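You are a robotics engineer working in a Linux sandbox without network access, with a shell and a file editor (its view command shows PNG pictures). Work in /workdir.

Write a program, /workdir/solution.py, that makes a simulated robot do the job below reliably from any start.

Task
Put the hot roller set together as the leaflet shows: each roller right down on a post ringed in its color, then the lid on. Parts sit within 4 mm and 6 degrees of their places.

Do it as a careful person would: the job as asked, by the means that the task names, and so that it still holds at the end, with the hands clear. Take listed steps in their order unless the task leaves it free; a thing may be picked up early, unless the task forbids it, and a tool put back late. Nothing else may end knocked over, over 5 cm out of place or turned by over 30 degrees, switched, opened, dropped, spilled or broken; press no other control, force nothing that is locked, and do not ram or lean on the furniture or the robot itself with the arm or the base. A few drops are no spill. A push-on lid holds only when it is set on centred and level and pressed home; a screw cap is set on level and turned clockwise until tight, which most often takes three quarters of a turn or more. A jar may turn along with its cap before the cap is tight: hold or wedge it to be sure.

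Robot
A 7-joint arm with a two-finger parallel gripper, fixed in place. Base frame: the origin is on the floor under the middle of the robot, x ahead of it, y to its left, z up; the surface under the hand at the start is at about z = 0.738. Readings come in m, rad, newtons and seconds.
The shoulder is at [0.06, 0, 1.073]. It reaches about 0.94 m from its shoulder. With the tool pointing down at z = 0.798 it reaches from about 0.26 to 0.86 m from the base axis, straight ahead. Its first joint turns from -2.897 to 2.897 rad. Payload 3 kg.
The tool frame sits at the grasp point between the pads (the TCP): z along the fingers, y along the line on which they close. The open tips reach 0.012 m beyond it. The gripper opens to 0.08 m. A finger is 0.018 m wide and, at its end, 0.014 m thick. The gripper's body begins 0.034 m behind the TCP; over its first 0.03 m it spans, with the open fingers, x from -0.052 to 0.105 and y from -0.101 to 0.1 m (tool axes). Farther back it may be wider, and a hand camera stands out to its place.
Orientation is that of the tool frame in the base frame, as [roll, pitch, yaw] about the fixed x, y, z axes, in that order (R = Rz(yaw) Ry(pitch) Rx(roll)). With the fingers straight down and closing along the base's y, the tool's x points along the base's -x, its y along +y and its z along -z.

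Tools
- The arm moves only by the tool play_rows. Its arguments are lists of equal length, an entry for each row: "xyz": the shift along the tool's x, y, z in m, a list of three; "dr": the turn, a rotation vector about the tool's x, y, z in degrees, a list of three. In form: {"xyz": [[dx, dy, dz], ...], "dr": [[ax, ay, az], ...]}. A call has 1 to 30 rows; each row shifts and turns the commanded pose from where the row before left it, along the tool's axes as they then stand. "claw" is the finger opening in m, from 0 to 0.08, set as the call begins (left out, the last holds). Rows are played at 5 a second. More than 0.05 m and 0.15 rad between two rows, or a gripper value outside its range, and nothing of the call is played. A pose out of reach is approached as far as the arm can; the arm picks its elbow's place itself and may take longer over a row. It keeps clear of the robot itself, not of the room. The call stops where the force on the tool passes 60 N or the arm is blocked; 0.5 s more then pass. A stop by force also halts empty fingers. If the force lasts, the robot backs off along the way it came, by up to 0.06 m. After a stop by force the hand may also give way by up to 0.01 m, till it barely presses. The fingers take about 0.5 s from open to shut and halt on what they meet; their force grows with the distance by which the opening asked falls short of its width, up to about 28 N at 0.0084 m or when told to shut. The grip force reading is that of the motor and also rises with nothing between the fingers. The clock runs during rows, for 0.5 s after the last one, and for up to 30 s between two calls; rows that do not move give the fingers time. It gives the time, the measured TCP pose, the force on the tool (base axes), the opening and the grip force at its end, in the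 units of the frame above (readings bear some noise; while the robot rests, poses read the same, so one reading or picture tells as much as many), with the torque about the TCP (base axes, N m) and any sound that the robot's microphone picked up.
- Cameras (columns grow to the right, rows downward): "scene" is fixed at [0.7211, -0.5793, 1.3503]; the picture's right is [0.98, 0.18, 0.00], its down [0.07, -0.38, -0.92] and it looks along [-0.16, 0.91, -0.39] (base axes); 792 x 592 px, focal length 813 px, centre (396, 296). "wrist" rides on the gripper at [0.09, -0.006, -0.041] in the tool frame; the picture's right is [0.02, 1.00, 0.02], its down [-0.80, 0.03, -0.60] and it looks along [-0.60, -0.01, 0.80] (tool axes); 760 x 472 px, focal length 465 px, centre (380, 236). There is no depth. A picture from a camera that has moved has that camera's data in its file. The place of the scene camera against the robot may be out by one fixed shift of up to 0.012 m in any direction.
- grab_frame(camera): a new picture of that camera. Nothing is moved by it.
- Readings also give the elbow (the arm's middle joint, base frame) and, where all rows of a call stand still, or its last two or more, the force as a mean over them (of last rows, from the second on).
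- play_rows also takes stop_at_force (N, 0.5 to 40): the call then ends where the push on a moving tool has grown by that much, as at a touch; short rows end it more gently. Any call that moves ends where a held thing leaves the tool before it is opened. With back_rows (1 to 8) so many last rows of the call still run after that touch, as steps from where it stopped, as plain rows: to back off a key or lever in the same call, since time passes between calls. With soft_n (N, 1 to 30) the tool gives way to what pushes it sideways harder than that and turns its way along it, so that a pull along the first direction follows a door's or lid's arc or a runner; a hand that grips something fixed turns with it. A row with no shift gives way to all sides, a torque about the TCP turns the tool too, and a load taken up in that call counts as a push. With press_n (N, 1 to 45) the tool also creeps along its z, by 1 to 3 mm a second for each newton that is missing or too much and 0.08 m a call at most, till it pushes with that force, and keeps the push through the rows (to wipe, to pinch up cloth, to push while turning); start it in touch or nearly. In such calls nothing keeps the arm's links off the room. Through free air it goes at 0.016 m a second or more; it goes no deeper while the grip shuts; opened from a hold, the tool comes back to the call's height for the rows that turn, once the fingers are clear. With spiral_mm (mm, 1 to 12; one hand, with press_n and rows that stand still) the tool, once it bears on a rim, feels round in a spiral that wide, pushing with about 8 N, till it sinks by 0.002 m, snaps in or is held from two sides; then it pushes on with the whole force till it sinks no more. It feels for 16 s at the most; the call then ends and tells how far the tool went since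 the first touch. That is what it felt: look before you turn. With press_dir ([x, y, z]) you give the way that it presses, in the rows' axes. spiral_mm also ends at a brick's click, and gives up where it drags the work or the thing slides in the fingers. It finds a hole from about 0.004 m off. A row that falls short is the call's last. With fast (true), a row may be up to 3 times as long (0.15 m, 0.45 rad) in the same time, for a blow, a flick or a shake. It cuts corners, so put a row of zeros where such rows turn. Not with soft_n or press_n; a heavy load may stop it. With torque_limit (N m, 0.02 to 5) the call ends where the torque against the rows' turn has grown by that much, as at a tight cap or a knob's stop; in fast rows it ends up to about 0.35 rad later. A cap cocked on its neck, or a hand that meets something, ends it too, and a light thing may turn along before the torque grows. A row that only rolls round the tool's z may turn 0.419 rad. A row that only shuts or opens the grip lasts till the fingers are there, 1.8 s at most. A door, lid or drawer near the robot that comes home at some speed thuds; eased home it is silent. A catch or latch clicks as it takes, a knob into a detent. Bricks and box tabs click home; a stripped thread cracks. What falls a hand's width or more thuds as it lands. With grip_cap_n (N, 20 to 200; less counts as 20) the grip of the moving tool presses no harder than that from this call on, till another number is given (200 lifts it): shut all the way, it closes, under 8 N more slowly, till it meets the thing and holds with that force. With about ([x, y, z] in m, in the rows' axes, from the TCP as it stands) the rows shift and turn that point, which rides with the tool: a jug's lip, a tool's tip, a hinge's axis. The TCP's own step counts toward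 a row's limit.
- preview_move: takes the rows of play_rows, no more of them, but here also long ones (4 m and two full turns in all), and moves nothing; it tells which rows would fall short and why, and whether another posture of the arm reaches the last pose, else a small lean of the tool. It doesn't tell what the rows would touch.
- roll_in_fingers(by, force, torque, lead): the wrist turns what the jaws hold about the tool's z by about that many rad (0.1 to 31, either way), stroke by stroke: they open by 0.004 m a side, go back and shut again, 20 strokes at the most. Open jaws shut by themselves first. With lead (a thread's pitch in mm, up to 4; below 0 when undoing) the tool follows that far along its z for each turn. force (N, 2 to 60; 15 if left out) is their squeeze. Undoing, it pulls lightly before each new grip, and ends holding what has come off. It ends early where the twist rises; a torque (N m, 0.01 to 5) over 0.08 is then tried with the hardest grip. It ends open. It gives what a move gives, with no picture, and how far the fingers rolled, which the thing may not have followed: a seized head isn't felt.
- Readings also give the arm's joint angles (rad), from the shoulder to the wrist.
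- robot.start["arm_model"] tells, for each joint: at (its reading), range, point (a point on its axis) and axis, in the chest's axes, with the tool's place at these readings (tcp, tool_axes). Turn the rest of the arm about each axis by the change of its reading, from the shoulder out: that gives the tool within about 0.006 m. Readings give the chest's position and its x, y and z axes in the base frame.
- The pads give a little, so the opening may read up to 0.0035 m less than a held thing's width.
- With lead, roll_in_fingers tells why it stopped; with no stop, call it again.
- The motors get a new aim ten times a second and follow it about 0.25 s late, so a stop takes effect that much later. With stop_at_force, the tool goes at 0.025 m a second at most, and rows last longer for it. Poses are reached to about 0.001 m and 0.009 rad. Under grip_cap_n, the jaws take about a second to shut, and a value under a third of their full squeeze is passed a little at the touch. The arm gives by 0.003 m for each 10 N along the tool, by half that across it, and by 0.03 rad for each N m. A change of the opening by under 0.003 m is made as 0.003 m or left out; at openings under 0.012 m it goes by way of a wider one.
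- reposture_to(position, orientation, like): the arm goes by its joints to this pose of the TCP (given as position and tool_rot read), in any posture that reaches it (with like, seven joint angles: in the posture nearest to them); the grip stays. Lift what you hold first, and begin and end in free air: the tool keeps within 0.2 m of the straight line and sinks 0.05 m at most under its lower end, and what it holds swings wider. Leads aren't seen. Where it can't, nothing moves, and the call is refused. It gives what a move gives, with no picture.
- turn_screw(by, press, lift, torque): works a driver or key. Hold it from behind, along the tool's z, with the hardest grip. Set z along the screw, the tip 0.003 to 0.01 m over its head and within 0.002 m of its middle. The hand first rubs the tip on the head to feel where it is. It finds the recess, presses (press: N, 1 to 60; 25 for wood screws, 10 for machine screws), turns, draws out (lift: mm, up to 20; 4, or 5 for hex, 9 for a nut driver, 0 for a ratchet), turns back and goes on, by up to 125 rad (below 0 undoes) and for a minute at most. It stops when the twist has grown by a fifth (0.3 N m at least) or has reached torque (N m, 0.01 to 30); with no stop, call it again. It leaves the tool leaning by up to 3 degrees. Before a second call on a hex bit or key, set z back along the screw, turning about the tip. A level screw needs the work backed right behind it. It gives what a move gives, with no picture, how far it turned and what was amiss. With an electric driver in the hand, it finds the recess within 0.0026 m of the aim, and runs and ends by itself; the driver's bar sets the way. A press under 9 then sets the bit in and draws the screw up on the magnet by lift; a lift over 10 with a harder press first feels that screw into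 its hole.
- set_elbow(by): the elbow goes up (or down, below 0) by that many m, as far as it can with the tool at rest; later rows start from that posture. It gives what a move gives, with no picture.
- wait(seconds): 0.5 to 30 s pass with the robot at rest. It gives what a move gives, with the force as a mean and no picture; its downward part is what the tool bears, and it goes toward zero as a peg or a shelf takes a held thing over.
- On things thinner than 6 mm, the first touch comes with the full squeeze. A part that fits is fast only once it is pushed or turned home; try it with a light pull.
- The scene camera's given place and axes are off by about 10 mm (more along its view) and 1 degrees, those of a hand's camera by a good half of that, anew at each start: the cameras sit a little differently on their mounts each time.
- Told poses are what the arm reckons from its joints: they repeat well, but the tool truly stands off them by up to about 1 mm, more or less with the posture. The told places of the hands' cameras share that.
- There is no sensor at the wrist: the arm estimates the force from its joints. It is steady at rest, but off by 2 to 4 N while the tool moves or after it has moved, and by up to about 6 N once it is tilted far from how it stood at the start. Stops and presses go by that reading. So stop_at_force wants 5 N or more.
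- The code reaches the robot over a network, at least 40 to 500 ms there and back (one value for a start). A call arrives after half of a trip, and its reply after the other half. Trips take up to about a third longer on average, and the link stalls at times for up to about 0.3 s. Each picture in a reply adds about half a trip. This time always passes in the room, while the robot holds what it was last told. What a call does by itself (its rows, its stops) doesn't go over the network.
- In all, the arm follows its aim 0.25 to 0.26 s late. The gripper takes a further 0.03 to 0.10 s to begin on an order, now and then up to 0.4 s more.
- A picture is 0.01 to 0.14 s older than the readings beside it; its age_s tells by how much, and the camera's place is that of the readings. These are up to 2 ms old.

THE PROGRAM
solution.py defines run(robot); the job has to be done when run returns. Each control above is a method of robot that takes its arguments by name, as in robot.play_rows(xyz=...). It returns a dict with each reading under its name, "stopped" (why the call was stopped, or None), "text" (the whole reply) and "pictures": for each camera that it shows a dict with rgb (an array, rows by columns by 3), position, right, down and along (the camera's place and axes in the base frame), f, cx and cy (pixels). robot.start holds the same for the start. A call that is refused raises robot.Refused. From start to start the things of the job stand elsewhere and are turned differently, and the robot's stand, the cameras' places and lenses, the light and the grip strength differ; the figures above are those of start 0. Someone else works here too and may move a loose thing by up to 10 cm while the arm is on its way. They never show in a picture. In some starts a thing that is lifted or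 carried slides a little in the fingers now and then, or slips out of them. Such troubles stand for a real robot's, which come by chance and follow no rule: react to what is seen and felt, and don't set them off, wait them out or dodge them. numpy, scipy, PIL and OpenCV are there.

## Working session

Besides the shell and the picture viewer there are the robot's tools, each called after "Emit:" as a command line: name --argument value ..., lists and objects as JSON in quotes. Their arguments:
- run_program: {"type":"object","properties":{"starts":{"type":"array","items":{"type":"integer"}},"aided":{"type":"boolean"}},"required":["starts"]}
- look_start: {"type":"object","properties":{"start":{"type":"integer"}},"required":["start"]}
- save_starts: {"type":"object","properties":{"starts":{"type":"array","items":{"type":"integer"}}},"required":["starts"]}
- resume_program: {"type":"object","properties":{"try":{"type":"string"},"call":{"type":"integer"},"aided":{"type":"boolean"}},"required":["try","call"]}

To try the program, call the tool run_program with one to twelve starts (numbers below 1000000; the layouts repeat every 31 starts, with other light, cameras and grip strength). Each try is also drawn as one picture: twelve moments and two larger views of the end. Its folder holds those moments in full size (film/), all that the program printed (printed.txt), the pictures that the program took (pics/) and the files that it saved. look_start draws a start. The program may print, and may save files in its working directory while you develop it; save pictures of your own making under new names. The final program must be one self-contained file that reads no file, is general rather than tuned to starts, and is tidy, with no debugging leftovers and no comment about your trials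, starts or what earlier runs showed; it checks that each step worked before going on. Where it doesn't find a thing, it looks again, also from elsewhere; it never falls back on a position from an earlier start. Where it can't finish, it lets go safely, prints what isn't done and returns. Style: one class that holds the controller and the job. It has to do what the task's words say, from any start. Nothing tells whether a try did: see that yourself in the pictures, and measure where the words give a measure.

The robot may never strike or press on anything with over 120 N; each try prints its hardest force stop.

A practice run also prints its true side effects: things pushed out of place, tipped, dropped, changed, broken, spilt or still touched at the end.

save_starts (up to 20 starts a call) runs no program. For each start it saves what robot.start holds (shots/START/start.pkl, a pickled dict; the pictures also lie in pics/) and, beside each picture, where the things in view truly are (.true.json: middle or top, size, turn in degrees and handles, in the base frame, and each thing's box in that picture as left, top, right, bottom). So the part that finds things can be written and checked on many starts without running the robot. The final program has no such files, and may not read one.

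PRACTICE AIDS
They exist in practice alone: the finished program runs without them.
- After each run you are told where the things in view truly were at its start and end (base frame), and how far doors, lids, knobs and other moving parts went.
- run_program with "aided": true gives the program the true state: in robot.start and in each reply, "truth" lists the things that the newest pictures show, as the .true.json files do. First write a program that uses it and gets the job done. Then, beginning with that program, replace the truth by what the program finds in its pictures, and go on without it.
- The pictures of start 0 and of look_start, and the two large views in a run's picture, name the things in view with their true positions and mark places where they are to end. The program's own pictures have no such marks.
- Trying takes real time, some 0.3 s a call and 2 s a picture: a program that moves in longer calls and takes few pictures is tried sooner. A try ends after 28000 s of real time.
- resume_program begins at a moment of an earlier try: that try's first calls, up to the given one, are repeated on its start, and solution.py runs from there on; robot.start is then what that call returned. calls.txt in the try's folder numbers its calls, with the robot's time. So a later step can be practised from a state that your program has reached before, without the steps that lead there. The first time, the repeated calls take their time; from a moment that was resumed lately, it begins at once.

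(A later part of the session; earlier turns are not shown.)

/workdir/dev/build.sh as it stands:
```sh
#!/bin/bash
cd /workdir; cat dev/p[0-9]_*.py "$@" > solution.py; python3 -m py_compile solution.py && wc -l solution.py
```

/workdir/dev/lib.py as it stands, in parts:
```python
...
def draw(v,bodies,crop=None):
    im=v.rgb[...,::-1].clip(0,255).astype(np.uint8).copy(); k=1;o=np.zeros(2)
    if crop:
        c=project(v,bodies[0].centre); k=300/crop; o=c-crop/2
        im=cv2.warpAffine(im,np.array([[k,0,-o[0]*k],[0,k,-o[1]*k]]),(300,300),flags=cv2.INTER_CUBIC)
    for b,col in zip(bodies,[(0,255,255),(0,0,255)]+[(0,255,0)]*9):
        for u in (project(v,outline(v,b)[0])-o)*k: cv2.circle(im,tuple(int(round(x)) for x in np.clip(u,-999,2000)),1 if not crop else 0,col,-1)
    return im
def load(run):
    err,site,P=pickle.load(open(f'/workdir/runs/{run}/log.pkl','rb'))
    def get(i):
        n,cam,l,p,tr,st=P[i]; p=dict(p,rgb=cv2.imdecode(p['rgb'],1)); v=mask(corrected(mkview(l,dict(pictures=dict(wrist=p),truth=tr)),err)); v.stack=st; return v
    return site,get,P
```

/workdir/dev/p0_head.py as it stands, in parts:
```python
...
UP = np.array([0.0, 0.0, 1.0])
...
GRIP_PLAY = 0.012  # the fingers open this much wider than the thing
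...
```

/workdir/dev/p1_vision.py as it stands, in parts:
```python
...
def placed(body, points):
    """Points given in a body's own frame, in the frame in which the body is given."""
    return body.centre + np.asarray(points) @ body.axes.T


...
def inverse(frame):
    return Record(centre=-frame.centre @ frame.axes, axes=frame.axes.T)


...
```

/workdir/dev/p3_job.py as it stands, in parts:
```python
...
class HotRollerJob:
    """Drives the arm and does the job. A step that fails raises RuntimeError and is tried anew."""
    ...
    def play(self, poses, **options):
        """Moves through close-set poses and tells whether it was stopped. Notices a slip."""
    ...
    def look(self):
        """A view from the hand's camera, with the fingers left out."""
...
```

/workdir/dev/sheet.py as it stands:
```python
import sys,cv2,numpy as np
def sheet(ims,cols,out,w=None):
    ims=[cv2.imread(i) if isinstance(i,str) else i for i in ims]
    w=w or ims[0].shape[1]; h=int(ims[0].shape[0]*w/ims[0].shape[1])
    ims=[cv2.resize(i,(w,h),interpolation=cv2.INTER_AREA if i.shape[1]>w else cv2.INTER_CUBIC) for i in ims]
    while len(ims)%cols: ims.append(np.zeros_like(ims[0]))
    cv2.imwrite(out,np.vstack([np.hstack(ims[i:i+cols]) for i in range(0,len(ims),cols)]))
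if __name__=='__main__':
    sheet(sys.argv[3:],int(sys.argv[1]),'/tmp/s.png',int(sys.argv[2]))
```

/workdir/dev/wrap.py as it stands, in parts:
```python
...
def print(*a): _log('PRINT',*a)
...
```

```bash
cd /workdir && sed -n '/^def track_heater/,$p' dev/p1_vision.py | head -330; ls dev; cat dev/wrap.py
```

```text
def track_heater(view, heater):
    """The heater's level place from its rings and the rollers on it; None if it isn't there."""
    dots = dots_on_posts(view, heater)

    def moved(x):
        return changed(heater, centre=heater.centre + [x[0], x[1], 0],
                       axes=rotation(UP * x[2]) @ heater.axes)

    def misfit(x):
        guess = moved(x)
        return np.concatenate(
            [ring_misfit(view, guess, post, pixels) / 0.0004 for post, pixels in traces]
            + [(post_feet(guess)[post] - place)[:2] / 0.002 for post, place in dots]
            + [x / [0.02, 0.02, 0.03]])

    x = np.zeros(3)
    for span in (0.0055, 0.003):
        traces = [(post, trace_ring(view, moved(x), post, span))
                  for post in range(6) if post not in dict(dots)]
        traces = [(post, pixels) for post, pixels in traces if len(pixels) >= 10]
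        x = least_squares(misfit, x, x_scale=0.001, loss="soft_l1").x
    on_rings = sum((np.abs(ring_misfit(view, moved(x), *t)) < 0.0005).sum() for t in traces)
    return moved(x) if on_rings >= 18 or len(dots) >= 3 else None


def find_heater(view, centre, reach, scale):
    """The heater near a point of its deck's height, with or without rollers on it."""
    rise = UP * ROLLER_HEIGHT * scale
    marks = find_dots(view, centre + rise, reach) + find_rings(view, centre, reach)
    return match_heater(marks, scale, centre[2])


def calibrate(views, sightings):
    """Fits the camera's mounting error and the heater to its rings as seen from several sides.

    Gives the error, the heater, and by how much the worst view disagrees with the others.
    """
    traces = [[(post, trace_ring(view, seen, post, 0.004)) for post in range(6)]
              for view, seen in zip(views, sightings)]

    def unpacked(x):
        heater = Record(centre=x[6:9], axes=rotation(UP * x[9]), scale=x[10])
        return x[:6], heater, x[11:].reshape(-1, 3)

    def misfit(x):
        error, heater, shifts = unpacked(x)
        parts = [error / np.repeat([0.01, 0.015], 3), shifts.ravel() / 0.0004]
        for view, shift, rings in zip(views, shifts, traces):
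            view = corrected(changed(view, eye=view.eye + shift), error)
            parts += [ring_misfit(view, heater, post, pixels) / 0.0003 for post, pixels in rings]
        return np.concatenate(parts)

    first = sightings[0]
    x = np.r_[np.zeros(6), first.centre, heading(first.axes[:, 0]), first.scale,
              np.zeros(3 * len(views))]
    for loss in ("linear", "soft_l1"):
        x = least_squares(misfit, x, x_scale="jac", loss=loss, f_scale=2, max_nfev=30).x
    error, heater, shifts = unpacked(x)
    return error, heater, np.linalg.norm(shifts, axis=1).max()


def outline(view, body, count=90):
    """Points spread along a body's outline, and the outward directions in the picture."""
    points = placed(body, body.hull)
    pixels = project(view, points)
    order = cv2.convexHull(pixels.astype(np.float32), returnPoints=False).ravel()
    order = np.r_[order, order[0]]
    sides = np.diff(pixels[order], axis=0)
    way = np.r_[0, np.cumsum(np.linalg.norm(np.diff(points[order], axis=0), axis=1))]
    stops = (np.arange(count) + 0.5) / count * way[-1]
    spread = np.column_stack([np.interp(stops, way, column) for column in points[order].T])
    normals = unit(sides[np.searchsorted(way, stops) - 1][:, ::-1] * [1, -1])
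    outward = project(view, spread) - pixels.mean(axis=0)
    normals *= np.sign((normals * outward).sum(axis=1, keepdims=True))
    if body.colour:
        local = (spread - body.centre) @ body.axes
        ribbed = np.abs(local[:, 2] + 0.001) < body.half[2] - 0.008
        local[ribbed, :2] *= 1 - ROLLER_WAIST / body.half[0]
        spread = placed(body, local)
    return spread, normals


def find_edges(view, body, span):
    """For the outline's points in sight: how many pixels further out the edge is, and if any."""
    points, normals = outline(view, body)
    steps = np.arange(-span - 3, span + 3.1, 0.5)
    lines = project(view, points)[:, None] + steps[:, None] * normals[:, None]
    bands = lines + np.array([-1.5, 0, 1.5])[:, None, None, None] * normals[:, None, ::-1] * [1, -1]
    rgb = np.stack([sample(view.rgb[..., k], bands).mean(axis=0) for k in range(3)], axis=-1)
    strength = np.linalg.norm(rgb[:, 7:-5] - rgb[:, 5:-7], axis=2)
    free = sample(view.free, lines) > 0.99
    weight = (free[:, :-12] & free[:, 12:]) * np.exp(-0.7 * (steps[6:-6] / span) ** 2)
    if body.colour:
        tint, glare = (sample(image, bands).mean(axis=0)
                       for image in (view.tint[body.colour], view.glare))
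        fading = np.maximum((tint[:, :-12] - 2 * tint[:, 12:]) / 0.2,
                            (glare[:, :-12] - glare[:, 12:]) * 0.5)
        weight = weight * np.clip(fading, 0.3 * (span < 7), 1)
    before, here, after = strength[:, :-2], strength[:, 1:-1], strength[:, 2:]
    score = np.sqrt(here) * weight[:, 1:-1] * ((here >= before) & (here > after) & (here > 2))
    best = np.arange(len(points)), score.argmax(axis=1)
    bend = np.minimum((before - 2 * here + after)[best], -1e-6)
    offsets = steps[7:-7][best[1]] + np.clip(0.25 * (before - after)[best] / bend, -0.5, 0.5)
    seen = free[:, len(steps) // 2]
    return points[seen], normals[seen], offsets[seen], score[best][seen] > 0.6


def fit_outline(views, body, slack, spans=(12, 8, 5, 3, 3), pivot=None):
    """Moves a body onto its edges in the views. Gives it and the share of its outline found.

    slack tells how far it may well be off: along its own axes, and about them at the pivot.
    """
    pivot = body.centre if pivot is None else pivot
    stiffness = np.diag(1 / np.square(slack))
    x, fitted = np.zeros(6), body
    for span in spans:
        rows, offsets = [], []
        for view in views:
            points, normals, offset, found = find_edges(view, fitted, span)
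            motions = [np.broadcast_to(axis, points.shape) for axis in body.axes.T]
            motions += [np.cross(axis, points - pivot - body.axes @ x[:3]) for axis in body.axes.T]
            flow = (project(view, points + 1e-5 * np.array(motions)) - project(view, points)) / 1e-5
            rows.append((flow * normals).sum(axis=2).T[found])
            offsets.append(offset[found])
        rows, offsets, step = np.vstack(rows), np.concatenate(offsets), np.zeros(6)
        for width in np.geomspace(span, span / 4, 6):
            weights = 0.15 / (1 + ((offsets - rows @ step) / width) ** 2) ** 2
            step = np.linalg.solve(rows.T * weights @ rows + stiffness,
                                   rows.T * weights @ offsets - stiffness @ x)
        x += step
        turn = rotation(body.axes @ x[3:])
        fitted = changed(body, centre=pivot + body.axes @ x[:3] + turn @ (body.centre - pivot),
                         axes=turn @ body.axes)
    edges = [find_edges(view, fitted, 3)[2:] for view in views]
    hits = np.concatenate([found & (np.abs(offset) < 2) for offset, found in edges])
    return fitted, hits.sum() / max(len(hits), 25 * len(views))


def tinted_shares(views, roller):
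    """The shares of a roller's area, and of a band round it, that show its colour.

    Glare on the roller hides the colour and counts half.
    """
    counts, hull = np.zeros((2, 2)), placed(roller, roller.hull)
    for view in views:
        band = covered(view, hull, 8) & ~covered(view, hull, 3)
        inside = covered(view, hull)
        tinted = (view.tint[roller.colour] > LEAST_TINT) + 0.5 * view.glare * inside
        for count, area in zip(counts, np.array([inside, band]) & (view.free > 0)):
            count += tinted[area].sum(), area.sum()
    return counts[:, 0] / np.maximum(counts[:, 1], 1)


def is_there(views, body, share):
    """Whether a fitted body shows enough of its outline and, if a roller, of its colour."""
    if share <= 0.62 or not body.colour:
        return share > 0.62
    inside, around = tinted_shares(views, body)
    return inside > 0.55 and around < 0.5


def confirm(view, body):
    """The body as a close view shows it; None if it has gone from its place."""
    upright = np.abs(body.axes[2])
    fitted, share = fit_outline([view], body, np.r_[0.004 - 0.002 * upright, 1e-4 + 0.05 * upright])
    if not is_there([view], fitted, share) or apart(fitted.centre, body.centre) > 0.005:
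        return None
    return fitted if body.colour else body  # the knob is known better from its two views


def find_slide(view, body, tool):
    """A held body where it now is, if it has plainly slid in the fingers; else None."""
    across = np.abs(tool.axes[:, 1] @ body.axes)
    level = 0.003 if body.colour else 0.001  # too little of the knob shows to tell its distance
    slack = np.r_[np.maximum(level, 0.007 * np.abs(body.axes[2])), 0.005 + 0.015 * across]
    fitted, share = fit_outline([view], body, slack, (40, 25, 12, 6, 3, 3), tool.centre)
    before, after = placed(body, body.hull), placed(fitted, fitted.hull)
    across_view = np.linalg.norm(np.cross(after - before, unit(before - view.eye)), axis=1)
    shifts = np.maximum(across_view, 0.4 * np.linalg.norm(after - before, axis=1))
    shifts = shifts[in_sight(view, before)]
    unmoved = fit_outline([view], body, slack / 4, (6, 3, 3), tool.centre)[1]
    return fitted if len(shifts) and shifts.mean() > 0.0018 and share > unmoved + 0.1 else None


def find_standing(view, centre, reach, scale):
    """The rollers that stand, dot up, near a point of the surface."""
    height = ROLLER_HEIGHT * scale
    rollers = []
    for colour, dot in find_dots(view, centre + UP * height, reach):
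        guess = make_roller(colour, scale, dot - UP * height / 2)
        roller, share = fit_outline([view], guess, [0.006] * 3 + [1e-4] * 3, spans=(6, 4, 3))
        top = on_plane(view, project(view, dot), end_of(roller, 1)[2])
        if (apart(top, roller.centre) < 0.002 and abs(top[2] - dot[2]) < 0.014
                and is_there([view], roller, share)):
            rollers.append(changed(roller, centre=top - UP * height / 2))
    return rollers


def crossing(view_a, point_a, view_b, point_b):
    """Where the sight lines through two points pass each other, and by what distance."""
    a, b = unit(point_a - view_a.eye), unit(point_b - view_b.eye)
    s, t = np.linalg.lstsq(np.c_[a, -b], view_b.eye - view_a.eye, rcond=None)[0]
    on_a, on_b = view_a.eye + s * a, view_b.eye + t * b
    return (on_a + on_b) / 2, np.linalg.norm(on_a - on_b)


def without(view, bodies):
    """The view with what these bodies cover left out."""
    free = view.free.copy()
    for body in bodies:
        free[covered(view, placed(body, body.hull), 4)] = 0
    return changed(view, free=free)


def is_seated(views, seat, others):
    """Whether the views show a roller right at a seat, which other rollers may partly hide."""
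    views = [without(view, [body for body in others
                            if apart(seat.centre, view.eye) - apart(body.centre, view.eye) > 1e-3])
             for view in views]
    fits = [fit_outline(views, raised(seat, height), [0.003] * 3 + [1e-4] * 3, (8, 5, 3))
            for height in (0.0, 0.006, 0.012)]
    roller, share = max(fits, key=lambda fit: fit[1])
    return is_there(views, roller, share) and np.linalg.norm(roller.centre - seat.centre) < IN_PLACE


def find_patches(view, colour, centre, reach):
    """Patches of a roller's colour and about its size, near a point and at its height."""
    grid = level_grid(centre, reach, 0.002)
    mask = np.uint8(warped(view.tint[colour] * view.free, project(view, grid)) > LEAST_TINT)
    for operation, size in ((cv2.MORPH_TOPHAT, 41), (cv2.MORPH_OPEN, 7)):
        disc = cv2.getStructuringElement(cv2.MORPH_ELLIPSE, (size, size))
        mask = cv2.morphologyEx(mask, operation, disc)
    labels, count = ndimage.label(mask)
    patches = [grid[labels == label + 1] for label in range(count)]
    area = 2 * ROLLER_RADIUS[colour] * ROLLER_HEIGHT / 0.002 ** 2
    return [patch.mean(axis=0) for patch in patches if 0.25 < len(patch) / area < 4.5]


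def closed_end_vote(views, roller):
    """Above 0 where the roller's z end shows a pale dot, or its other end a dark hole."""
    vote = 0.0
    for view, sign in product(views, (1, -1)):
        middle, round_it = end_of(roller, sign), circle(16) @ roller.axes.T
        facing = sign * roller.axes[:, 2] @ unit(view.eye - middle)
        if facing > 0.2 and in_sight(view, middle + round_it * 0.003).all():
            inner, outer = (sample(view.white, project(view, middle + round_it * radius))
                            for radius in (0.0025, roller.half[0] - 0.0035))
            contrast = np.percentile(inner, 70) - np.median(outer)
            contrast += 0.3 * sample(view.glare, project(view, middle + round_it * 0.0025)).mean()
            vote += sign * facing ** 2 * np.clip(contrast - 0.1, -0.5, 0.5)
    return vote


def guess_fallen(views, colour, near, centres, scale):
    """Rollers in all positions, each at the centre where it fits the colour best; best first."""
    images = [np.float32(np.where(view.tint[colour] > LEAST_TINT, view.free, -view.free)[::3, ::3])
              for view in views]
    pixels = [project(view, centres) / 3 for view in views]
    guesses = []
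    for axis in [UP, *circle(24)[:12], *unit(circle(16) + 0.5 * UP), *unit(circle(10) + 1.5 * UP)]:
        roller, score = make_roller(colour, scale, near, axis), 0
        hull = placed(roller, roller.hull)
        for view, image, at in zip(views, images, pixels):
            window = changed(view, free=np.ones((81, 81)), f=view.f / 3,
                             middle=40 - (project(view, near) - view.middle) / 3)
            inside = covered(window, hull)
            band = covered(window, hull, 4) & ~inside
            kernel = inside / inside.sum() - 0.7 * band / max(band.sum(), 1)
            score = score + warped(cv2.filter2D(image, -1, kernel), at)
        centre = centres.reshape(-1, 3)[score.argmax()]
        guesses.append((score.max(), changed(roller, centre=centre)))
    return [roller for _, roller in sorted(guesses, key=lambda guess: -guess[0])]


def fit_fallen(views, colour, place, scale):
    """A roller in any position near a place, from views all round it; None if none is there.

    Which of its ends is the closed one is left open.
    """
    centres = np.vstack([level_grid(place + UP * z, 0.068, 0.004)
                         for z in np.arange(-0.016, 0.11, 0.005)])
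    near = guess_fallen(views, colour, place, centres, scale)[0].centre
    best, best_score = None, 0.0
    for guess in guess_fallen(views, colour, near, centres, scale)[:5]:
        roller, share = fit_outline(views, guess, [0.01] * 3 + [0.3, 0.3, 1e-4],
                                    (15, 12, 8, 5, 3, 3))
        inside, around = tinted_shares(views, roller)
        if is_there(views, roller, share) and share + inside - around > best_score:
            best, best_score = roller, share + inside - around
    return best


def bar_contrast(view, grid, axes, height):
    """How much a pale bar of 25 by 8 cells stands out on all sides, at each point of a grid."""
    top, foot = (warped(view.white, project(view, grid - UP * z)) for z in (0, height))
    darkest = cv2.erode(top, np.ones((5, 21), np.uint8))
    spread = np.sqrt(np.abs(cv2.blur(top ** 2, (21, 5)) - cv2.blur(top, (21, 5)) ** 2))
    steps = []
    for (axis, cells, strip), sign in product(((0, 14, (1, 5)), (1, 6, (21, 1))), (1, -1)):
        ground = np.where(sign * (view.eye - grid) @ axes[:, axis] > 0, foot, top)
        ground = cv2.blur(np.where(ground > 0, ground, np.float32(9)), strip)
        steps.append(np.clip(darkest - np.roll(ground, -sign * cells, 1 - axis), -0.3, 0.4))
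    return np.min(steps, axis=0) + np.mean(steps, axis=0) - 2 * spread


def find_bars(view, centre, reach, scale):
    """Pale bars like the knob's top near a point and at its height, as (place, yaw); best first."""
    found = []
    for yaw in np.arange(18) * np.pi / 18:
        frame = Record(centre=centre, axes=rotation(UP * yaw))
        grid = placed(frame, level_grid(np.zeros(3), reach + 0.03, KNOB_HALF[1] * scale / 4))
        score = bar_contrast(view, grid, frame.axes, 2 * KNOB_HALF[2] * scale)[14:-14, 14:-14]
        found += [(score[peak], grid[14:, 14:][peak], yaw) for peak in peaks(score, 0.05, 11, 8)]
    tint, bars = cv2.blur(sum(view.tint.values()), (9, 9)), []
    for _, place, yaw in sorted(found, key=lambda bar: -bar[0]):
        pale = in_sight(view, place) and sample(tint, project(view, place)) < 0.25
        if pale and all(apart(place, other) > 0.015 for other, _ in bars):
            bars.append((place, yaw))
    return bars


def fit_knob(views, sightings, scale):
    """The knob from the bars that were seen in each of the views; None if no two agree."""
    best, best_share = None, 0.76
    for a, b in product(range(len(views)), repeat=2):
        for (place_a, yaw_a), (place_b, yaw_b) in product(sightings[a], sightings[b]):
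            top, miss = crossing(views[a], place_a, views[b], place_b)
            turn = wrapped(yaw_b - yaw_a, np.pi)
            if a < b and miss < 0.007 and abs(turn) < 0.5 and abs(top[2] - place_a[2]) < 0.05:
                guess = make_knob(scale, top - UP * KNOB_HALF[2] * scale, yaw_a + turn / 2)
aided.py
bak_flip
bak_v1
brief.sh
build.sh
cal.pkl
ed.py
ends.py
geo.py
geo2.py
geo3.py
inj.py
inj2.py
inj3.py
lib.py
lidlog.sh
mc.py
mc1.py
p0_head.py
p1_vision.py
p2_plan.py
p3_job.py
probe.py
sheet.py
t1.py
t10.py
t11.py
t12.py
t13.py
t14.py
t15.py
t16.py
t17.py
t2.py
t3.py
t4.py
t5.py
t6.py
t7.py
t8.py
t9.py
wrap.py


# ======== DEV WRAPPER
import pickle as _pk, time as _tm, traceback as _tb, builtins as _bi
_f=open('out.txt','w')
def _log(*a): _f.write(' '.join(map(str,a))+'\n'); _f.flush()
def print(*a): _log('PRINT',*a)
np.set_printoptions(precision=1,suppress=True,linewidth=200)
INJECT=None
class _Proxy:
    def __init__(s,r): s.r=r; s.start=r.start; s.Refused=r.Refused; s.n=0; s.pics=[]; s.last=r.start; s.job=None; s.npre=0
    def grab_frame(s,**k):
        s.n+=1; r=s.r.grab_frame(**k); p=dict(r['pictures'][k['camera']]); p['rgb']=cv2.imencode('.png',p['rgb'])[1]
        s.pics.append((s.n,k['camera'],{q:s.last[q] for q in('position','tool_rot','width','joint angles','elbow')},p,r.get('truth'),list(_stack))); return r
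    def preview_move(s,**k):
        s.n+=1; r=s.r.preview_move(**k)
        if 'every row is in reach' not in r['text']: _log('    preview',s.n,r['text'][:200].replace('\n',' '))
        return r
    def reposture_to(s,**k):
        s.n+=1; b=s.last
        try: r=s.last=s.r.reposture_to(**k)
        except s.Refused as e: _log('    call reposture refused',e); raise
        _log('    reposture',s.n,b['joint angles'],r['joint angles'],'%.1f'%(r['time']-b['time']),r['stopped'],(np.array(r['position'])-b['position'])*1000); return r
    def play_rows(s,**k):
        if INJECT: k=INJECT(s,k) or k
        s.n+=1; r=s.last=s.r.play_rows(**k)
        ex={q:v for q,v in r.items() if q not in ['stopped','text','time','position','tool_rot','contact_force','ft_torque','width','gripper_force','joint angles','elbow',"joints allow a turn about the tool's z of",'chest position','chest axes','truth','pictures'] and 'mean' not in q and 'stopped' not in q}
        if ex or (r['stopped'] and 'as much as was asked' not in r['stopped']): _log('    call',s.n,r['time'],(r['stopped'] or '')[11:48],r['width'],ex or '',_stack,s.job.site and placed(inverse(s.job.site),r['position'])*1000)
        return r
_stack=[]
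def _show(j,x):
    loc=lambda p:(placed(inverse(j.site),p)+UP*DECK_HEIGHT*j.scale)*1000 if j.site else p*1000
    if isinstance(x,Record):
        if hasattr(x,'kind'):
            a=attitude(x); return 'grip k%s %s lean %s psi %.0f cost %.2f'%('e' if abs(x.axes[:,1]@x.body.axes[:,2])>.9 else '%.0f'%np.degrees(np.arctan2(x.axes[:,0]@x.body.axes[:,2],-x.axes[:,2]@x.body.axes[:,2])),loc(x.centre),np.degrees(a[:2]),np.degrees(a[2]-heading(x.centre-SHOULDER)),getattr(x,'cost',0))
        if hasattr(x,'colour'): return '%s %s'%(x.colour or 'knob',loc(x.centre))+('' if x.axes[2,2]>.9999 else ' axis %s'%(j.site.axes.T@x.axes[:,2]*100))+('' if x.colour else ' yaw %.1f'%np.degrees(twist(j.heater,x)))
        if hasattr(x,'scale'): return 'heater %s yaw %.1f s %.3f'%(x.centre*1000,np.degrees(heading(x.axes[:,0])),x.scale)
        return '.'
    if isinstance(x,(list,tuple)): return '; '.join(_show(j,y) for y in x)
    if isinstance(x,float): return '%.1f'%(x*1000)
    return str(x)
def _hold(j,a,r,b):
    o='' if b is j.held else 'SLID %s %s'%((j.held.centre-b.centre)*1000,np.degrees(swing(b.axes[:,2],j.held.axes[:,2])))
    T=[x for x in j.robot.pics[-1][4] or [] if (b.colour or 'lid') in x['name']]
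    if T:
        x=min(T,key=lambda x:np.linalg.norm(x['centre']-j.tool.centre)); c=placed(b,UP*(0 if b.colour else -.0396*j.scale)); e=(placed(inverse(j.tool),x['centre'])-c)*1000
        if o or abs(e).max()>2.5 or 2<x['tilt']<80: o+=' TRUE %s tilt %s'%(e,x['tilt'])
    return o or None
def _trace(name,f):
    m=getattr(HotRollerJob,name)
    def w(j,*a,**k):
        _stack.append(name); before=j.held
        try: r=m(j,*a,**k)
        finally: _stack.pop()
        o=f(j,a,r,before)
        if o is not None: _log('%d/p%d t%.0f'%(j.robot.n,len(j.robot.pics)-1,j.robot.last['time']),name,_show(j,o))
        return r
    setattr(HotRollerJob,name,w)
for _n,_g in dict(measure_site=lambda j,a,r,b:[j.heater,str(j.camera_error*1000)],locate_heater=lambda j,a,r,b:j.heater,check_posts=lambda j,a,r,b:[str(j.filled),j.heater],
    locate_rollers=lambda j,a,r,b:j.loose,inspect=lambda j,a,r,b:[a[0],str(placed(inverse(j.site),a[1])*1000)],locate_lid=lambda j,a,r,b:[j.knob,j.lid_on],sight_knob=lambda j,a,r,b:[r],plan=lambda j,a,r,b:[r],
    lower=lambda j,a,r,b:[r,str(j.robot.last['contact_force'])],pick=lambda j,a,r,b:[str(j.held.centre*1000),j.width],check_hold=_hold,
    set_down=lambda j,a,r,b:'',put_on_heater=lambda j,a,r,b:None,travel=lambda j,a,r,b:None).items(): _trace(_n,_g)
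def run(robot):
    p=_Proxy(robot); j=p.job=HotRollerJob(p); t=_tm.process_time()
    try: j.run()
    except Exception: _log(_tb.format_exc()); raise
    finally:
        _log('cpu %.0f time %.0f calls %d pics %d'%(_tm.process_time()-t,p.last['time'],p.n,len(p.pics)))
        _pk.dump((j.camera_error,j.site,p.pics),open('log.pkl','wb'))
```

```bash
cd /workdir && cp solution.py dev/final_v2.py && mkdir -p dev/bak_v2 && cp dev/p[0-9]_*.py dev/bak_v2/ && dev/build.sh dev/wrap.py; cat dev/lib.py; ls runs/*/log.pkl | wc -l; cat dev/t17.py | head -50; nproc
```

```text
1506 solution.py
import pickle,glob,sys,time
sys.path.insert(0,'/workdir/dev')
from sheet import sheet
for _p in sorted(glob.glob('/workdir/dev/p[0-9]_*.py')): exec(compile(open(_p).read(),_p,'exec'))
np.set_printoptions(precision=1,suppress=True,linewidth=200)
def mkview(l,r):
    v=make_view(r['pictures']['wrist']); v.tool=Record(centre=np.array(l['position']),axes=Rotation.from_euler('xyz',l['tool_rot']).as_matrix()); v.width=l['width']; v.truth=r.get('truth'); return v
def mask(v):
    for s in(-1,1):
        pts=np.array([[x,s*(v.width/2+y),z] for x in(-.011,.011) for y,z in((-.001,.013),(.016,.013),(-.001,-.034),(.03,-.034))])
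        v.free[covered(v,placed(v.tool,pts),4)]=0
    return v
def draw(v,bodies,crop=None):
    im=v.rgb[...,::-1].clip(0,255).astype(np.uint8).copy(); k=1;o=np.zeros(2)
    if crop:
        c=project(v,bodies[0].centre); k=300/crop; o=c-crop/2
        im=cv2.warpAffine(im,np.array([[k,0,-o[0]*k],[0,k,-o[1]*k]]),(300,300),flags=cv2.INTER_CUBIC)
    for b,col in zip(bodies,[(0,255,255),(0,0,255)]+[(0,255,0)]*9):
        for u in (project(v,outline(v,b)[0])-o)*k: cv2.circle(im,tuple(int(round(x)) for x in np.clip(u,-999,2000)),1 if not crop else 0,col,-1)
    return im
def load(run):
    err,site,P=pickle.load(open(f'/workdir/runs/{run}/log.pkl','rb'))
    def get(i):
        n,cam,l,p,tr,st=P[i]; p=dict(p,rgb=cv2.imdecode(p['rgb'],1)); v=mask(corrected(mkview(l,dict(pictures=dict(wrist=p),truth=tr)),err)); v.stack=st; return v
    return site,get,P
137
import os; os.environ['OMP_NUM_THREADS']='1'; os.environ['OPENBLAS_NUM_THREADS']='1'
from lib import *
import re,lib
ims=[]
for run in sys.argv[1:]:
    site,get,P=load(run); sc=site.scale; floor=site.centre[2]-DECK_HEIGHT*sc
    T=[x for p in P for x in p[4] or [] if 'lid' in x['name']][-1]
    L=open(f'/workdir/runs/{run}/out.txt').read().split('INJ drop None')[1]
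    e=[int(x) for x in re.findall(r'/p(\d+) t\d+ sight_knob None',L)][0]
    V=[get(i) for i in range(e-3,e+1)]
    T=([x for v in V for x in v.truth if 'lid' in x['name']] or [T])[-1]
    tg=crossing(V[0],V[0].eye+V[0].tool.axes@CAMERA_AIM,V[1],V[1].eye+V[1].tool.axes@CAMERA_AIM)[0]
    B=[[b for b in find_bars(v,tg,.18,sc) if placed(inverse(site),b[0])[1]<.17][:4] for v in V]
    S=[]; fo=lib.fit_outline
    def spy(*a,**k): r=fo(*a,**k); S.append(int(r[1]*100)); return r
    lib.fit_outline=spy; t=time.time(); k=fit_tilted_knob(V,at_height(tg,floor+.1266*sc),sc); lib.fit_outline=fo; print(sorted(S)[:-9:-1])
    print(run,e,(placed(inverse(site),tg)+UP*.047)*1000,T['tilt'],k and ((placed(inverse(site),k.centre)+UP*DECK_HEIGHT*sc)*1000,np.degrees(np.arccos(k.axes[2,2])),(placed(k,-UP*.0396*sc)-T['centre'])*1000),time.time()-t)
    for v,N in zip(V,B):
        im=draw(v,[k] if k else [])
        for n,(p,y) in enumerate(N):
            a,b=project(v,p+np.outer([-1,1],rotation(UP*y)[:,0])*.02).astype(int); cv2.line(im,tuple(a.tolist()),tuple(b.tolist()),(0,0,255),2)
        ims.append(im)
sheet(ims[:24],4,'/tmp/s.png',380)
2
```

Emit:
run_program --starts '[227]' --aided true

```text
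start 227: the program ran to its end; ended at 761 s after 447 calls; force stops 0; side effects: none; picture: runs/028_start227/film.png
truly, at the start (base frame, m): small pink roller middle [0.57, -0.053, 0.769], turned 86.0 degrees; small pink roller middle [0.669, -0.212, 0.769], turned -64.0 degrees; medium teal roller middle [0.749, -0.161, 0.769], turned -53.0 degrees; medium teal roller middle [0.665, -0.059, 0.769], turned -109.0 degrees; large purple roller middle [0.566, -0.18, 0.769], turned 50.0 degrees; large purple roller middle [0.768, -0.07, 0.769], turned -23.0 degrees; heater lid middle [0.72, 0.359, 0.786], turned 155.0 degrees; coral towel middle [0.614, -0.425, 0.755], its own corners [[0.579, -0.31, 0.74], [0.535, -0.416, 0.74], [0.509, -0.534, 0.741], [0.609, -0.331, 0.776]], 29% lying open
truly, at the end (base frame, m): small pink roller middle [0.648, 0.164, 0.814], turned 99.0 degrees; small pink roller middle [0.705, 0.162, 0.814], turned 119.0 degrees; medium teal roller middle [0.702, 0.112, 0.814], turned -37.0 degrees; medium teal roller middle [0.644, 0.117, 0.814], turned -109.0 degrees; large purple roller middle [0.641, 0.061, 0.814], turned 20.0 degrees; large purple roller middle [0.698, 0.057, 0.814], turned 22.0 degrees; heater lid middle [0.672, 0.109, 0.823], turned -94.0 degrees; roller heater middle [0.673, 0.109, 0.784], turned -94.0 degrees; roller board middle [0.681, 0.108, 0.737], turned -93.0 degrees; roller leaflet middle [0.949, 0.102, 0.867], turned -96.0 degrees
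```

```bash
cd /workdir && cut -c1-220 runs/028_start227/out.txt | grep -v "locate_rollers\|^.* plan " | head -120
```

```text
    reposture 3 [0.641, -0.117, -0.843, 2.204, -0.106, 1.018, 0.077] [-0.208, -0.077, -0.012, 2.204, -0.003, 1.012, 0.0] 2.2 None [0.4 0.1 0.2]
10/p4 t17 measure_site heater [671.1 107.6 785.1] yaw -92.7 s 0.959; [-1.9  0.4  5.2 -8.5 -2.3  5.2]
14/p6 t25 check_posts set(); heater [671.1 107.6 785.1] yaw -92.7 s 0.959
24/p11 t41 inspect pink; [168.9 -95.1 -25.1]
29/p12 t49 lower 0.8; [-2.3, 0.2, -0.2]
30/p12 t50 pick [-0.4 -0.  15.3]; 22.7
36/p13 t59 lower -0.2; [-2.1, 0.2, 1.7]
42/p15 t68 check_posts {1}; heater [671.1 107.6 785.1] yaw -92.7 s 0.959
49/p17 t77 lower 0.3; [-0.9, -0.2, 0.2]
50/p17 t78 pick [ 0.4 -0.  15.2]; 21.9
56/p18 t89 lower 0.5; [-1.3, 0.3, 1.1]
68/p23 t109 check_posts {1}; heater [671.9 108.9 785.1] yaw -93.7 s 0.959
80/p29 t129 inspect pink; [300.9  90.2 -25.1]
86/p32 t142 inspect pink; [259.4 137.6 -25.1]
94/p36 t156 inspect pink; [362.8 105.9 -25.1]
    reposture 102 [-0.428, 0.668, 0.613, 1.658, -0.45, 0.96, -0.881] [0.068, 0.571, 0.019, 1.676, -0.016, 0.897, -1.129] 1.8 None [-0.2  0.1 -0.2]
103/p40 t172 inspect pink; [ 16.8  77.8 -25.1]
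111/p44 t188 inspect pink; [ 132.7 -103.9  -25.1]
119/p48 t203 inspect pink; [ 509.8 -149.3  -25.1]
    reposture 121 [-0.524, -0.588, 0.703, 2.733, 0.461, 0.93, -1.075] [0.159, -0.461, -0.002, 2.752, -0.003, 0.852, -0.719] 1.9 None [ 0.3 -0.3 -0.1]
128/p52 t221 inspect pink; [ -72.7 -161.   -25.1]
PRINT Setback: a pink roller wasn't found.
142/p58 t246 check_posts {1}; heater [671.9 108.9 785.1] yaw -93.7 s 0.959
156/p65 t267 inspect pink; [238.2 121.4 -25.1]
164/p69 t282 inspect pink; [335.6 111.7 -25.1]
    reposture 170 [-0.386, 0.642, 0.611, 1.702, -0.44, 0.939, -0.054] [0.138, 0.543, -0.003, 1.717, 0.003, 0.88, -0.318] 1.8 None [ 0.2 -0.3  0.5]
173/p73 t298 inspect pink; [ -1.1  81.2 -25.1]
181/p77 t312 inspect pink; [ 137.6 -135.8  -25.1]
189/p81 t328 inspect pink; [ 496.1 -131.5  -25.1]
    reposture 191 [-0.658, -0.642, 0.833, 2.712, 0.565, 0.977, -1.152] [0.25, -0.456, -0.096, 2.744, -0.054, 0.85, -0.67] 2.3 None [-0.2  0.   0.3]
198/p85 t346 inspect pink; [ -85.2 -172.1  -25.1]
208/p90 t365 inspect pink; [-287.4 -205.5  -25.1]
PRINT Setback: a pink roller wasn't found.
218/p94 t384 check_posts {1}; heater [671.9 108.9 785.1] yaw -93.7 s 0.959
230/p100 t402 inspect pink; [242.5 132.4 -25.1]
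240/p105 t418 inspect pink; [449.2  88.3 -25.1]
    reposture 248 [-0.309, 0.679, 0.675, 1.674, -0.496, 0.965, -0.855] [0.241, 0.559, 0.017, 1.693, -0.005, 0.892, -1.143] 1.9 None [-0.1  0.2  0.1]
249/p109 t436 inspect pink; [-97.   43.3 -25.1]
257/p113 t451 inspect pink; [234.4 -81.4 -25.1]
    reposture 265 [-0.482, 0.435, 0.679, 2.037, -0.384, 0.791, 0.354] [0.159, 0.342, 0.01, 2.051, -0.009, 0.744, 0.103] 1.9 None [ 0.  -0.1 -0.3]
268/p118 t470 inspect pink; [  4.8   6.7 -25.1]
276/p122 t484 inspect pink; [-299.2   -8.3  -25.1]
286/p127 t504 inspect pink; [-351.4  -87.   -25.1]
290/p129 t511 sight_knob knob [-253.5   36.2   84.5] yaw 69.5
294/p131 t518 sight_knob knob [-253.3   36.4   84.6] yaw 68.5
294/p131 t518 locate_lid knob [-253.3   36.4   84.6] yaw 68.5; False
    preview 295 would fall short: row 3, 4 (row 3: the arm is stretched; short by 0.01 m and 0.175 rad; another posture of the arm reaches the last pose)
300/p132 t527 lower 1.3; [-0.4, -0.5, 2.0]
301/p132 t528 pick [-8.4  0.   8.7]; 21.4
307/p133 t546 lower 0.5; [0.4, -1.2, 2.7]
309/p133 t550 set_down 
313/p135 t558 check_posts {1}; heater [671.9 108.9 785.1] yaw -93.7 s 0.959
322/p138 t570 lower -0.9; [1.5, -1.2, 0.0]
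323/p138 t572 pick [-0.6  0.  13.4]; 22.2
329/p139 t582 lower 0.1; [-1.1, -1.5, 0.2]
335/p141 t590 check_posts {0, 1}; heater [671.9 108.9 785.1] yaw -93.7 s 0.959
342/p143 t601 lower 0.5; [-1.3, 0.2, 0.1]
343/p143 t602 pick [-0.2 -0.  14.9]; 28.5
349/p144 t612 lower -0.5; [-1.4, -0.2, 2.2]
355/p146 t620 check_posts {0, 1, 3}; heater [671.9 108.9 785.1] yaw -93.7 s 0.959
362/p148 t630 lower 0.2; [1.0, 2.3, -1.3]
363/p148 t631 pick [-0.1 -0.  14.7]; 28.2
369/p149 t641 lower -1.6; [-1.7, 1.1, 1.6]
375/p151 t649 check_posts {0, 1, 2, 3}; heater [671.9 108.9 785.1] yaw -93.7 s 0.959
382/p153 t660 lower 0.0; [-1.5, -1.2, 0.7]
383/p153 t662 pick [ 0.4  0.  14.4]; 34.7
389/p154 t672 lower -0.8; [-1.8, 1.6, -1.0]
395/p156 t680 check_posts {0, 1, 2, 3, 4}; heater [671.9 108.9 785.1] yaw -93.7 s 0.959
402/p158 t689 lower 1.0; [-0.6, -0.2, -0.7]
403/p158 t690 pick [ 0.2 -0.  15.4]; 34.9
409/p159 t700 lower -0.5; [0.1, -0.1, 2.4]
415/p161 t710 check_posts {0, 1, 2, 3, 4, 5}; heater [671.9 108.9 785.1] yaw -93.7 s 0.959
419/p163 t719 sight_knob knob [-253.5   37.5   83.5] yaw 69.5
423/p165 t726 sight_knob knob [-253.3   36.2   85.1] yaw 68.5
423/p165 t726 locate_lid knob [-253.3   36.2   85.1] yaw 68.5; False
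428/p166 t731 lower -0.5; [-0.2, -0.9, -1.2]
429/p166 t732 pick [ 0.7 -0.   5.5]; 14.6
432/p167 t737 check_hold SLID [-0.1  0.2  2.4] [-0. -0. -0.] TRUE [-0.2 -0.3  1. ] tilt 0
435/p167 t744 lower -1.4; [-0.2, -0.3, -1.9]
443/p170 t755 sight_knob knob [ -1.6  -0.5 122.6] yaw -0.0
447/p172 t761 sight_knob knob [ -2.1   0.4 121.1] yaw -0.5
447/p172 t761 locate_lid knob [ -2.1   0.4 121.1] yaw -0.5; False
PRINT Done: all six rollers are down on their posts and the lid is on.
cpu 58 time 761 calls 447 pics 173
```

```bash
cd /workdir/dev && cat > t18.py <<'E'
from lib import *
run=sys.argv[1]; site,get,P=load(run)
ims=[]
for i in map(int,sys.argv[2:]):
    v=get(i); im=draw(v,[]); cv2.putText(im,str(i),(10,40),0,1.2,(0,255,255),2); ims.append(im)
    print(i,v.stack[-2:],[(x['name'][:12],(placed(inverse(site),x['centre'])+UP*.047*site.scale)*1000,x.get('tilt')) for x in v.truth or [] if 'pink' in x['name']])
sheet(ims,3,'/tmp/s.png',560)
E
python3 t18.py 028_start227 17 18 19 20 21 22 125 126 132; grep -n "locate_rollers\| plan " ../runs/028_start227/out.txt | cut -c1-330 | head -12
```

```text
17 ['pick'] [('small pink r', array([-54.1, -27.7,  74. ]), 0), ('small pink r', array([319.3,  13.2,  29. ]), 0)]
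18 ['put_on_heater', 'check_hold'] [('small pink r', array([-54.1, -27.7,  74. ]), 0), ('small pink r', array([-52.9,  29.5, 150. ]), 1)]
19 ['check_posts'] [('small pink r', array([-55.2, -25.7,  74. ]), 0), ('small pink r', array([ 12.5, -18.5, 223. ]), 6)]
20 ['check_posts'] [('small pink r', array([-55.2, -25.7,  74. ]), 0), ('small pink r', array([-14.6, -17.8, 222. ]), 6)]
21 ['check_posts'] [('small pink r', array([-55.2, -25.7,  74. ]), 0), ('small pink r', array([-23.4,  -1.2, 222. ]), 6)]
22 ['check_posts'] [('small pink r', array([-55.2, -25.7,  74. ]), 0), ('small pink r', array([ -2.4, -21.2, 223. ]), 6)]
125 ['locate_rollers', 'inspect'] [('small pink r', array([-55.2, -25.7,  74. ]), 0), ('small pink r', array([-355.7,  -87.1,    9. ]), 96)]
126 ['locate_rollers', 'inspect'] [('small pink r', array([-55.2, -25.7,  74. ]), 0), ('small pink r', array([-355.7,  -87.1,    9. ]), 96)]
132 ['pick'] [('small pink r', array([-55.2, -25.7,  74. ]), 0), ('small pink r', array([-355.7,  -87.1,    9. ]), 96)]
5:24/p11 t41 locate_rollers teal [264.2  90.3  29.2]; purple [291.5 -92.4  31.7]; purple [172.6 103.8  30.1]; teal [166.7   0.7  30.7]; pink [318.6  11.8  31.6]; pink [163.5 -93.6  31.9]
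6:26/p11 t41 plan grip k0 [163.5 -93.6  46.2] lean [0. 0.] psi 36 cost 0.02; grip k0 [-54.1 -28.8  89.1] lean [0. 0.] psi 29 cost 0.09
11:44/p16 t71 locate_rollers teal [264.1  90.1  29.6]; purple [291.8 -92.1  31.4]; purple [172.7 104.3  30. ]; pink [318.7  11.9  31.9]; teal [166.3   2.   29. ]
12:46/p16 t71 plan grip k0 [318.7  11.9  46.3] lean [-0.  0.] psi 4 cost 0.01; grip k0 [-54.1  28.8  89.1] lean [0. 0.] psi 31 cost 0.09
26:136/p56 t236 locate_rollers purple [291.6 -91.9  31.2]; teal [263.3  90.2  29.7]; purple [172.3 104.4  29.8]; teal [166.4   1.6  29.6]
38:212/p92 t374 locate_rollers teal [264.   89.9  29.8]; purple [291.9 -92.   30.8]; teal [166.7   1.3  29.8]; purple [172.4 104.   30.9]
50:286/p127 t504 locate_rollers teal [263.9  89.6  29.8]; purple [291.7 -92.2  31.4]; teal [166.7   1.   30.2]; purple [172.5 104.   30.2]; pink [-354.8  -87.7   10.1] axis [-55.4 -82.6 -10. ]
55:295/p131 t518 plan None
56:297/p131 t518 plan grip k70 [-360.4  -96.1   12.9] lean [  0.  -25.8] psi -78 cost 0.24; grip k70 [-303.7 -201.    33.4] lean [ 0. 70.] psi 58 cost 1.35
62:317/p137 t564 locate_rollers teal [263.9  89.8  30.1]; purple [291.2 -92.3  31.7]; purple [172.6 104.8  29.6]; teal [166.6   0.5  31.2]; pink [-296.3 -199.9   27.7]
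63:319/p137 t564 plan grip k0 [-296.3 -199.9   42. ] lean [ 0. -0.] psi 1 cost 0.01; grip k0 [-54.9  30.5  89.1] lean [0. 0.] psi 31 cost 0.09
68:337/p142 t593 locate_rollers teal [264.3  90.4  29.2]; purple [292.2 -91.8  30.1]; purple [172.6 104.5  29.7]; teal [166.6   1.6  29.6]
```

View /tmp/s.png

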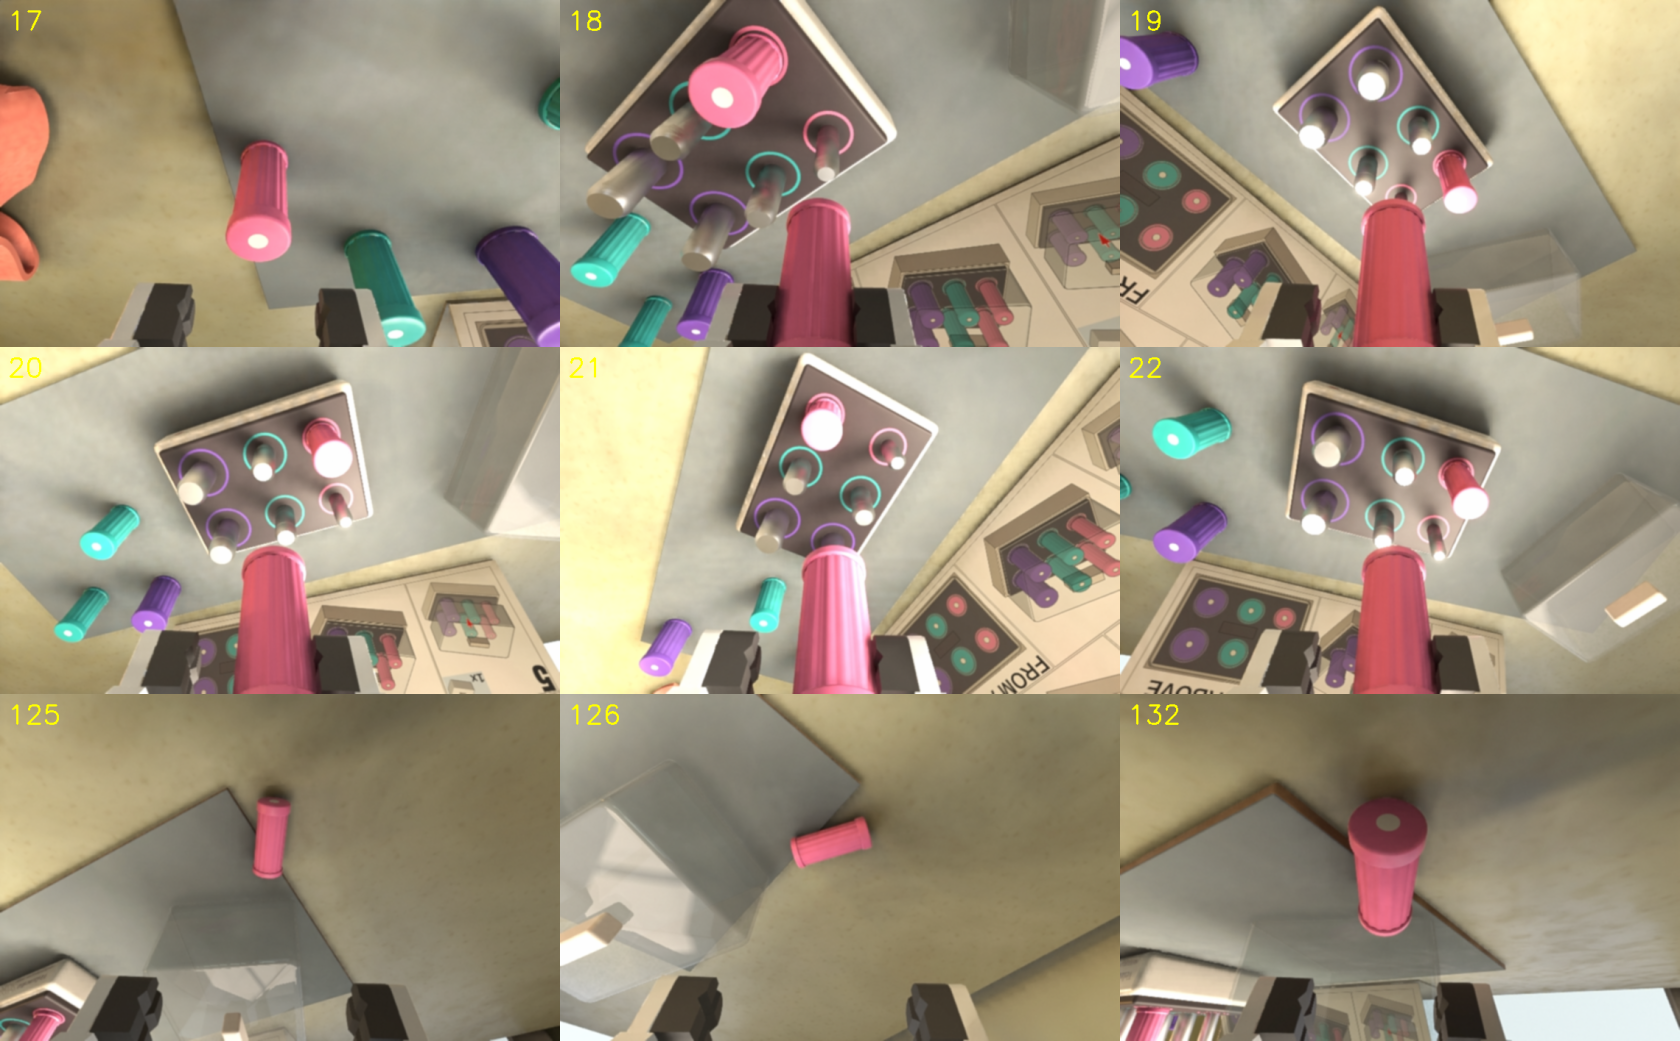

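View /workdir/runs/028_start227/film.png

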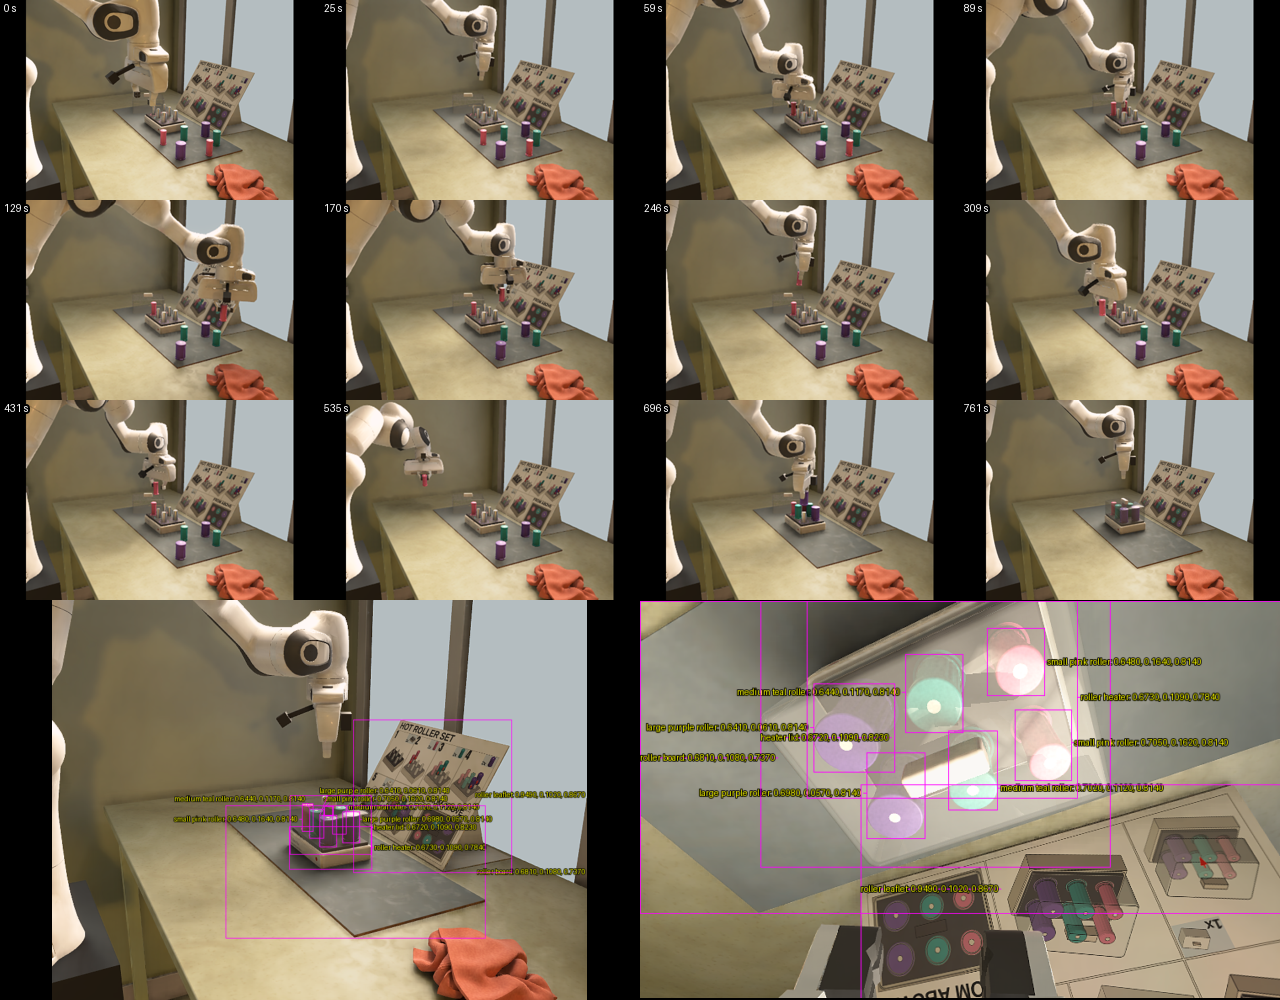

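```bash
cd /workdir && sed -n 50,62p runs/028_start227/calls.txt; cat > dev/probe2.py <<'E'

def run(robot):
    j=HotRollerJob(robot)
    print(j.tool.centre,j.width)
    j.look()
    j.play([j.tool],claw=0.0); print('shut',j.width); j.look()
    j.play([j.tool]*2,claw=j.width+GRIP_PLAY); print('open',j.width); j.look()
E
dev/build.sh dev/probe2.py
```

```text
50 78.2 s play_rows
51 78.6 s preview_move
52 82.5 s play_rows
53 82.6 s grab_frame
54 83.1 s preview_move
55 84.5 s play_rows
56 88.6 s play_rows
57 90.0 s play_rows
58 91.6 s play_rows
59 95.3 s play_rows
60 95.4 s grab_frame
61 98.7 s play_rows
62 98.7 s grab_frame
1444 solution.py
```

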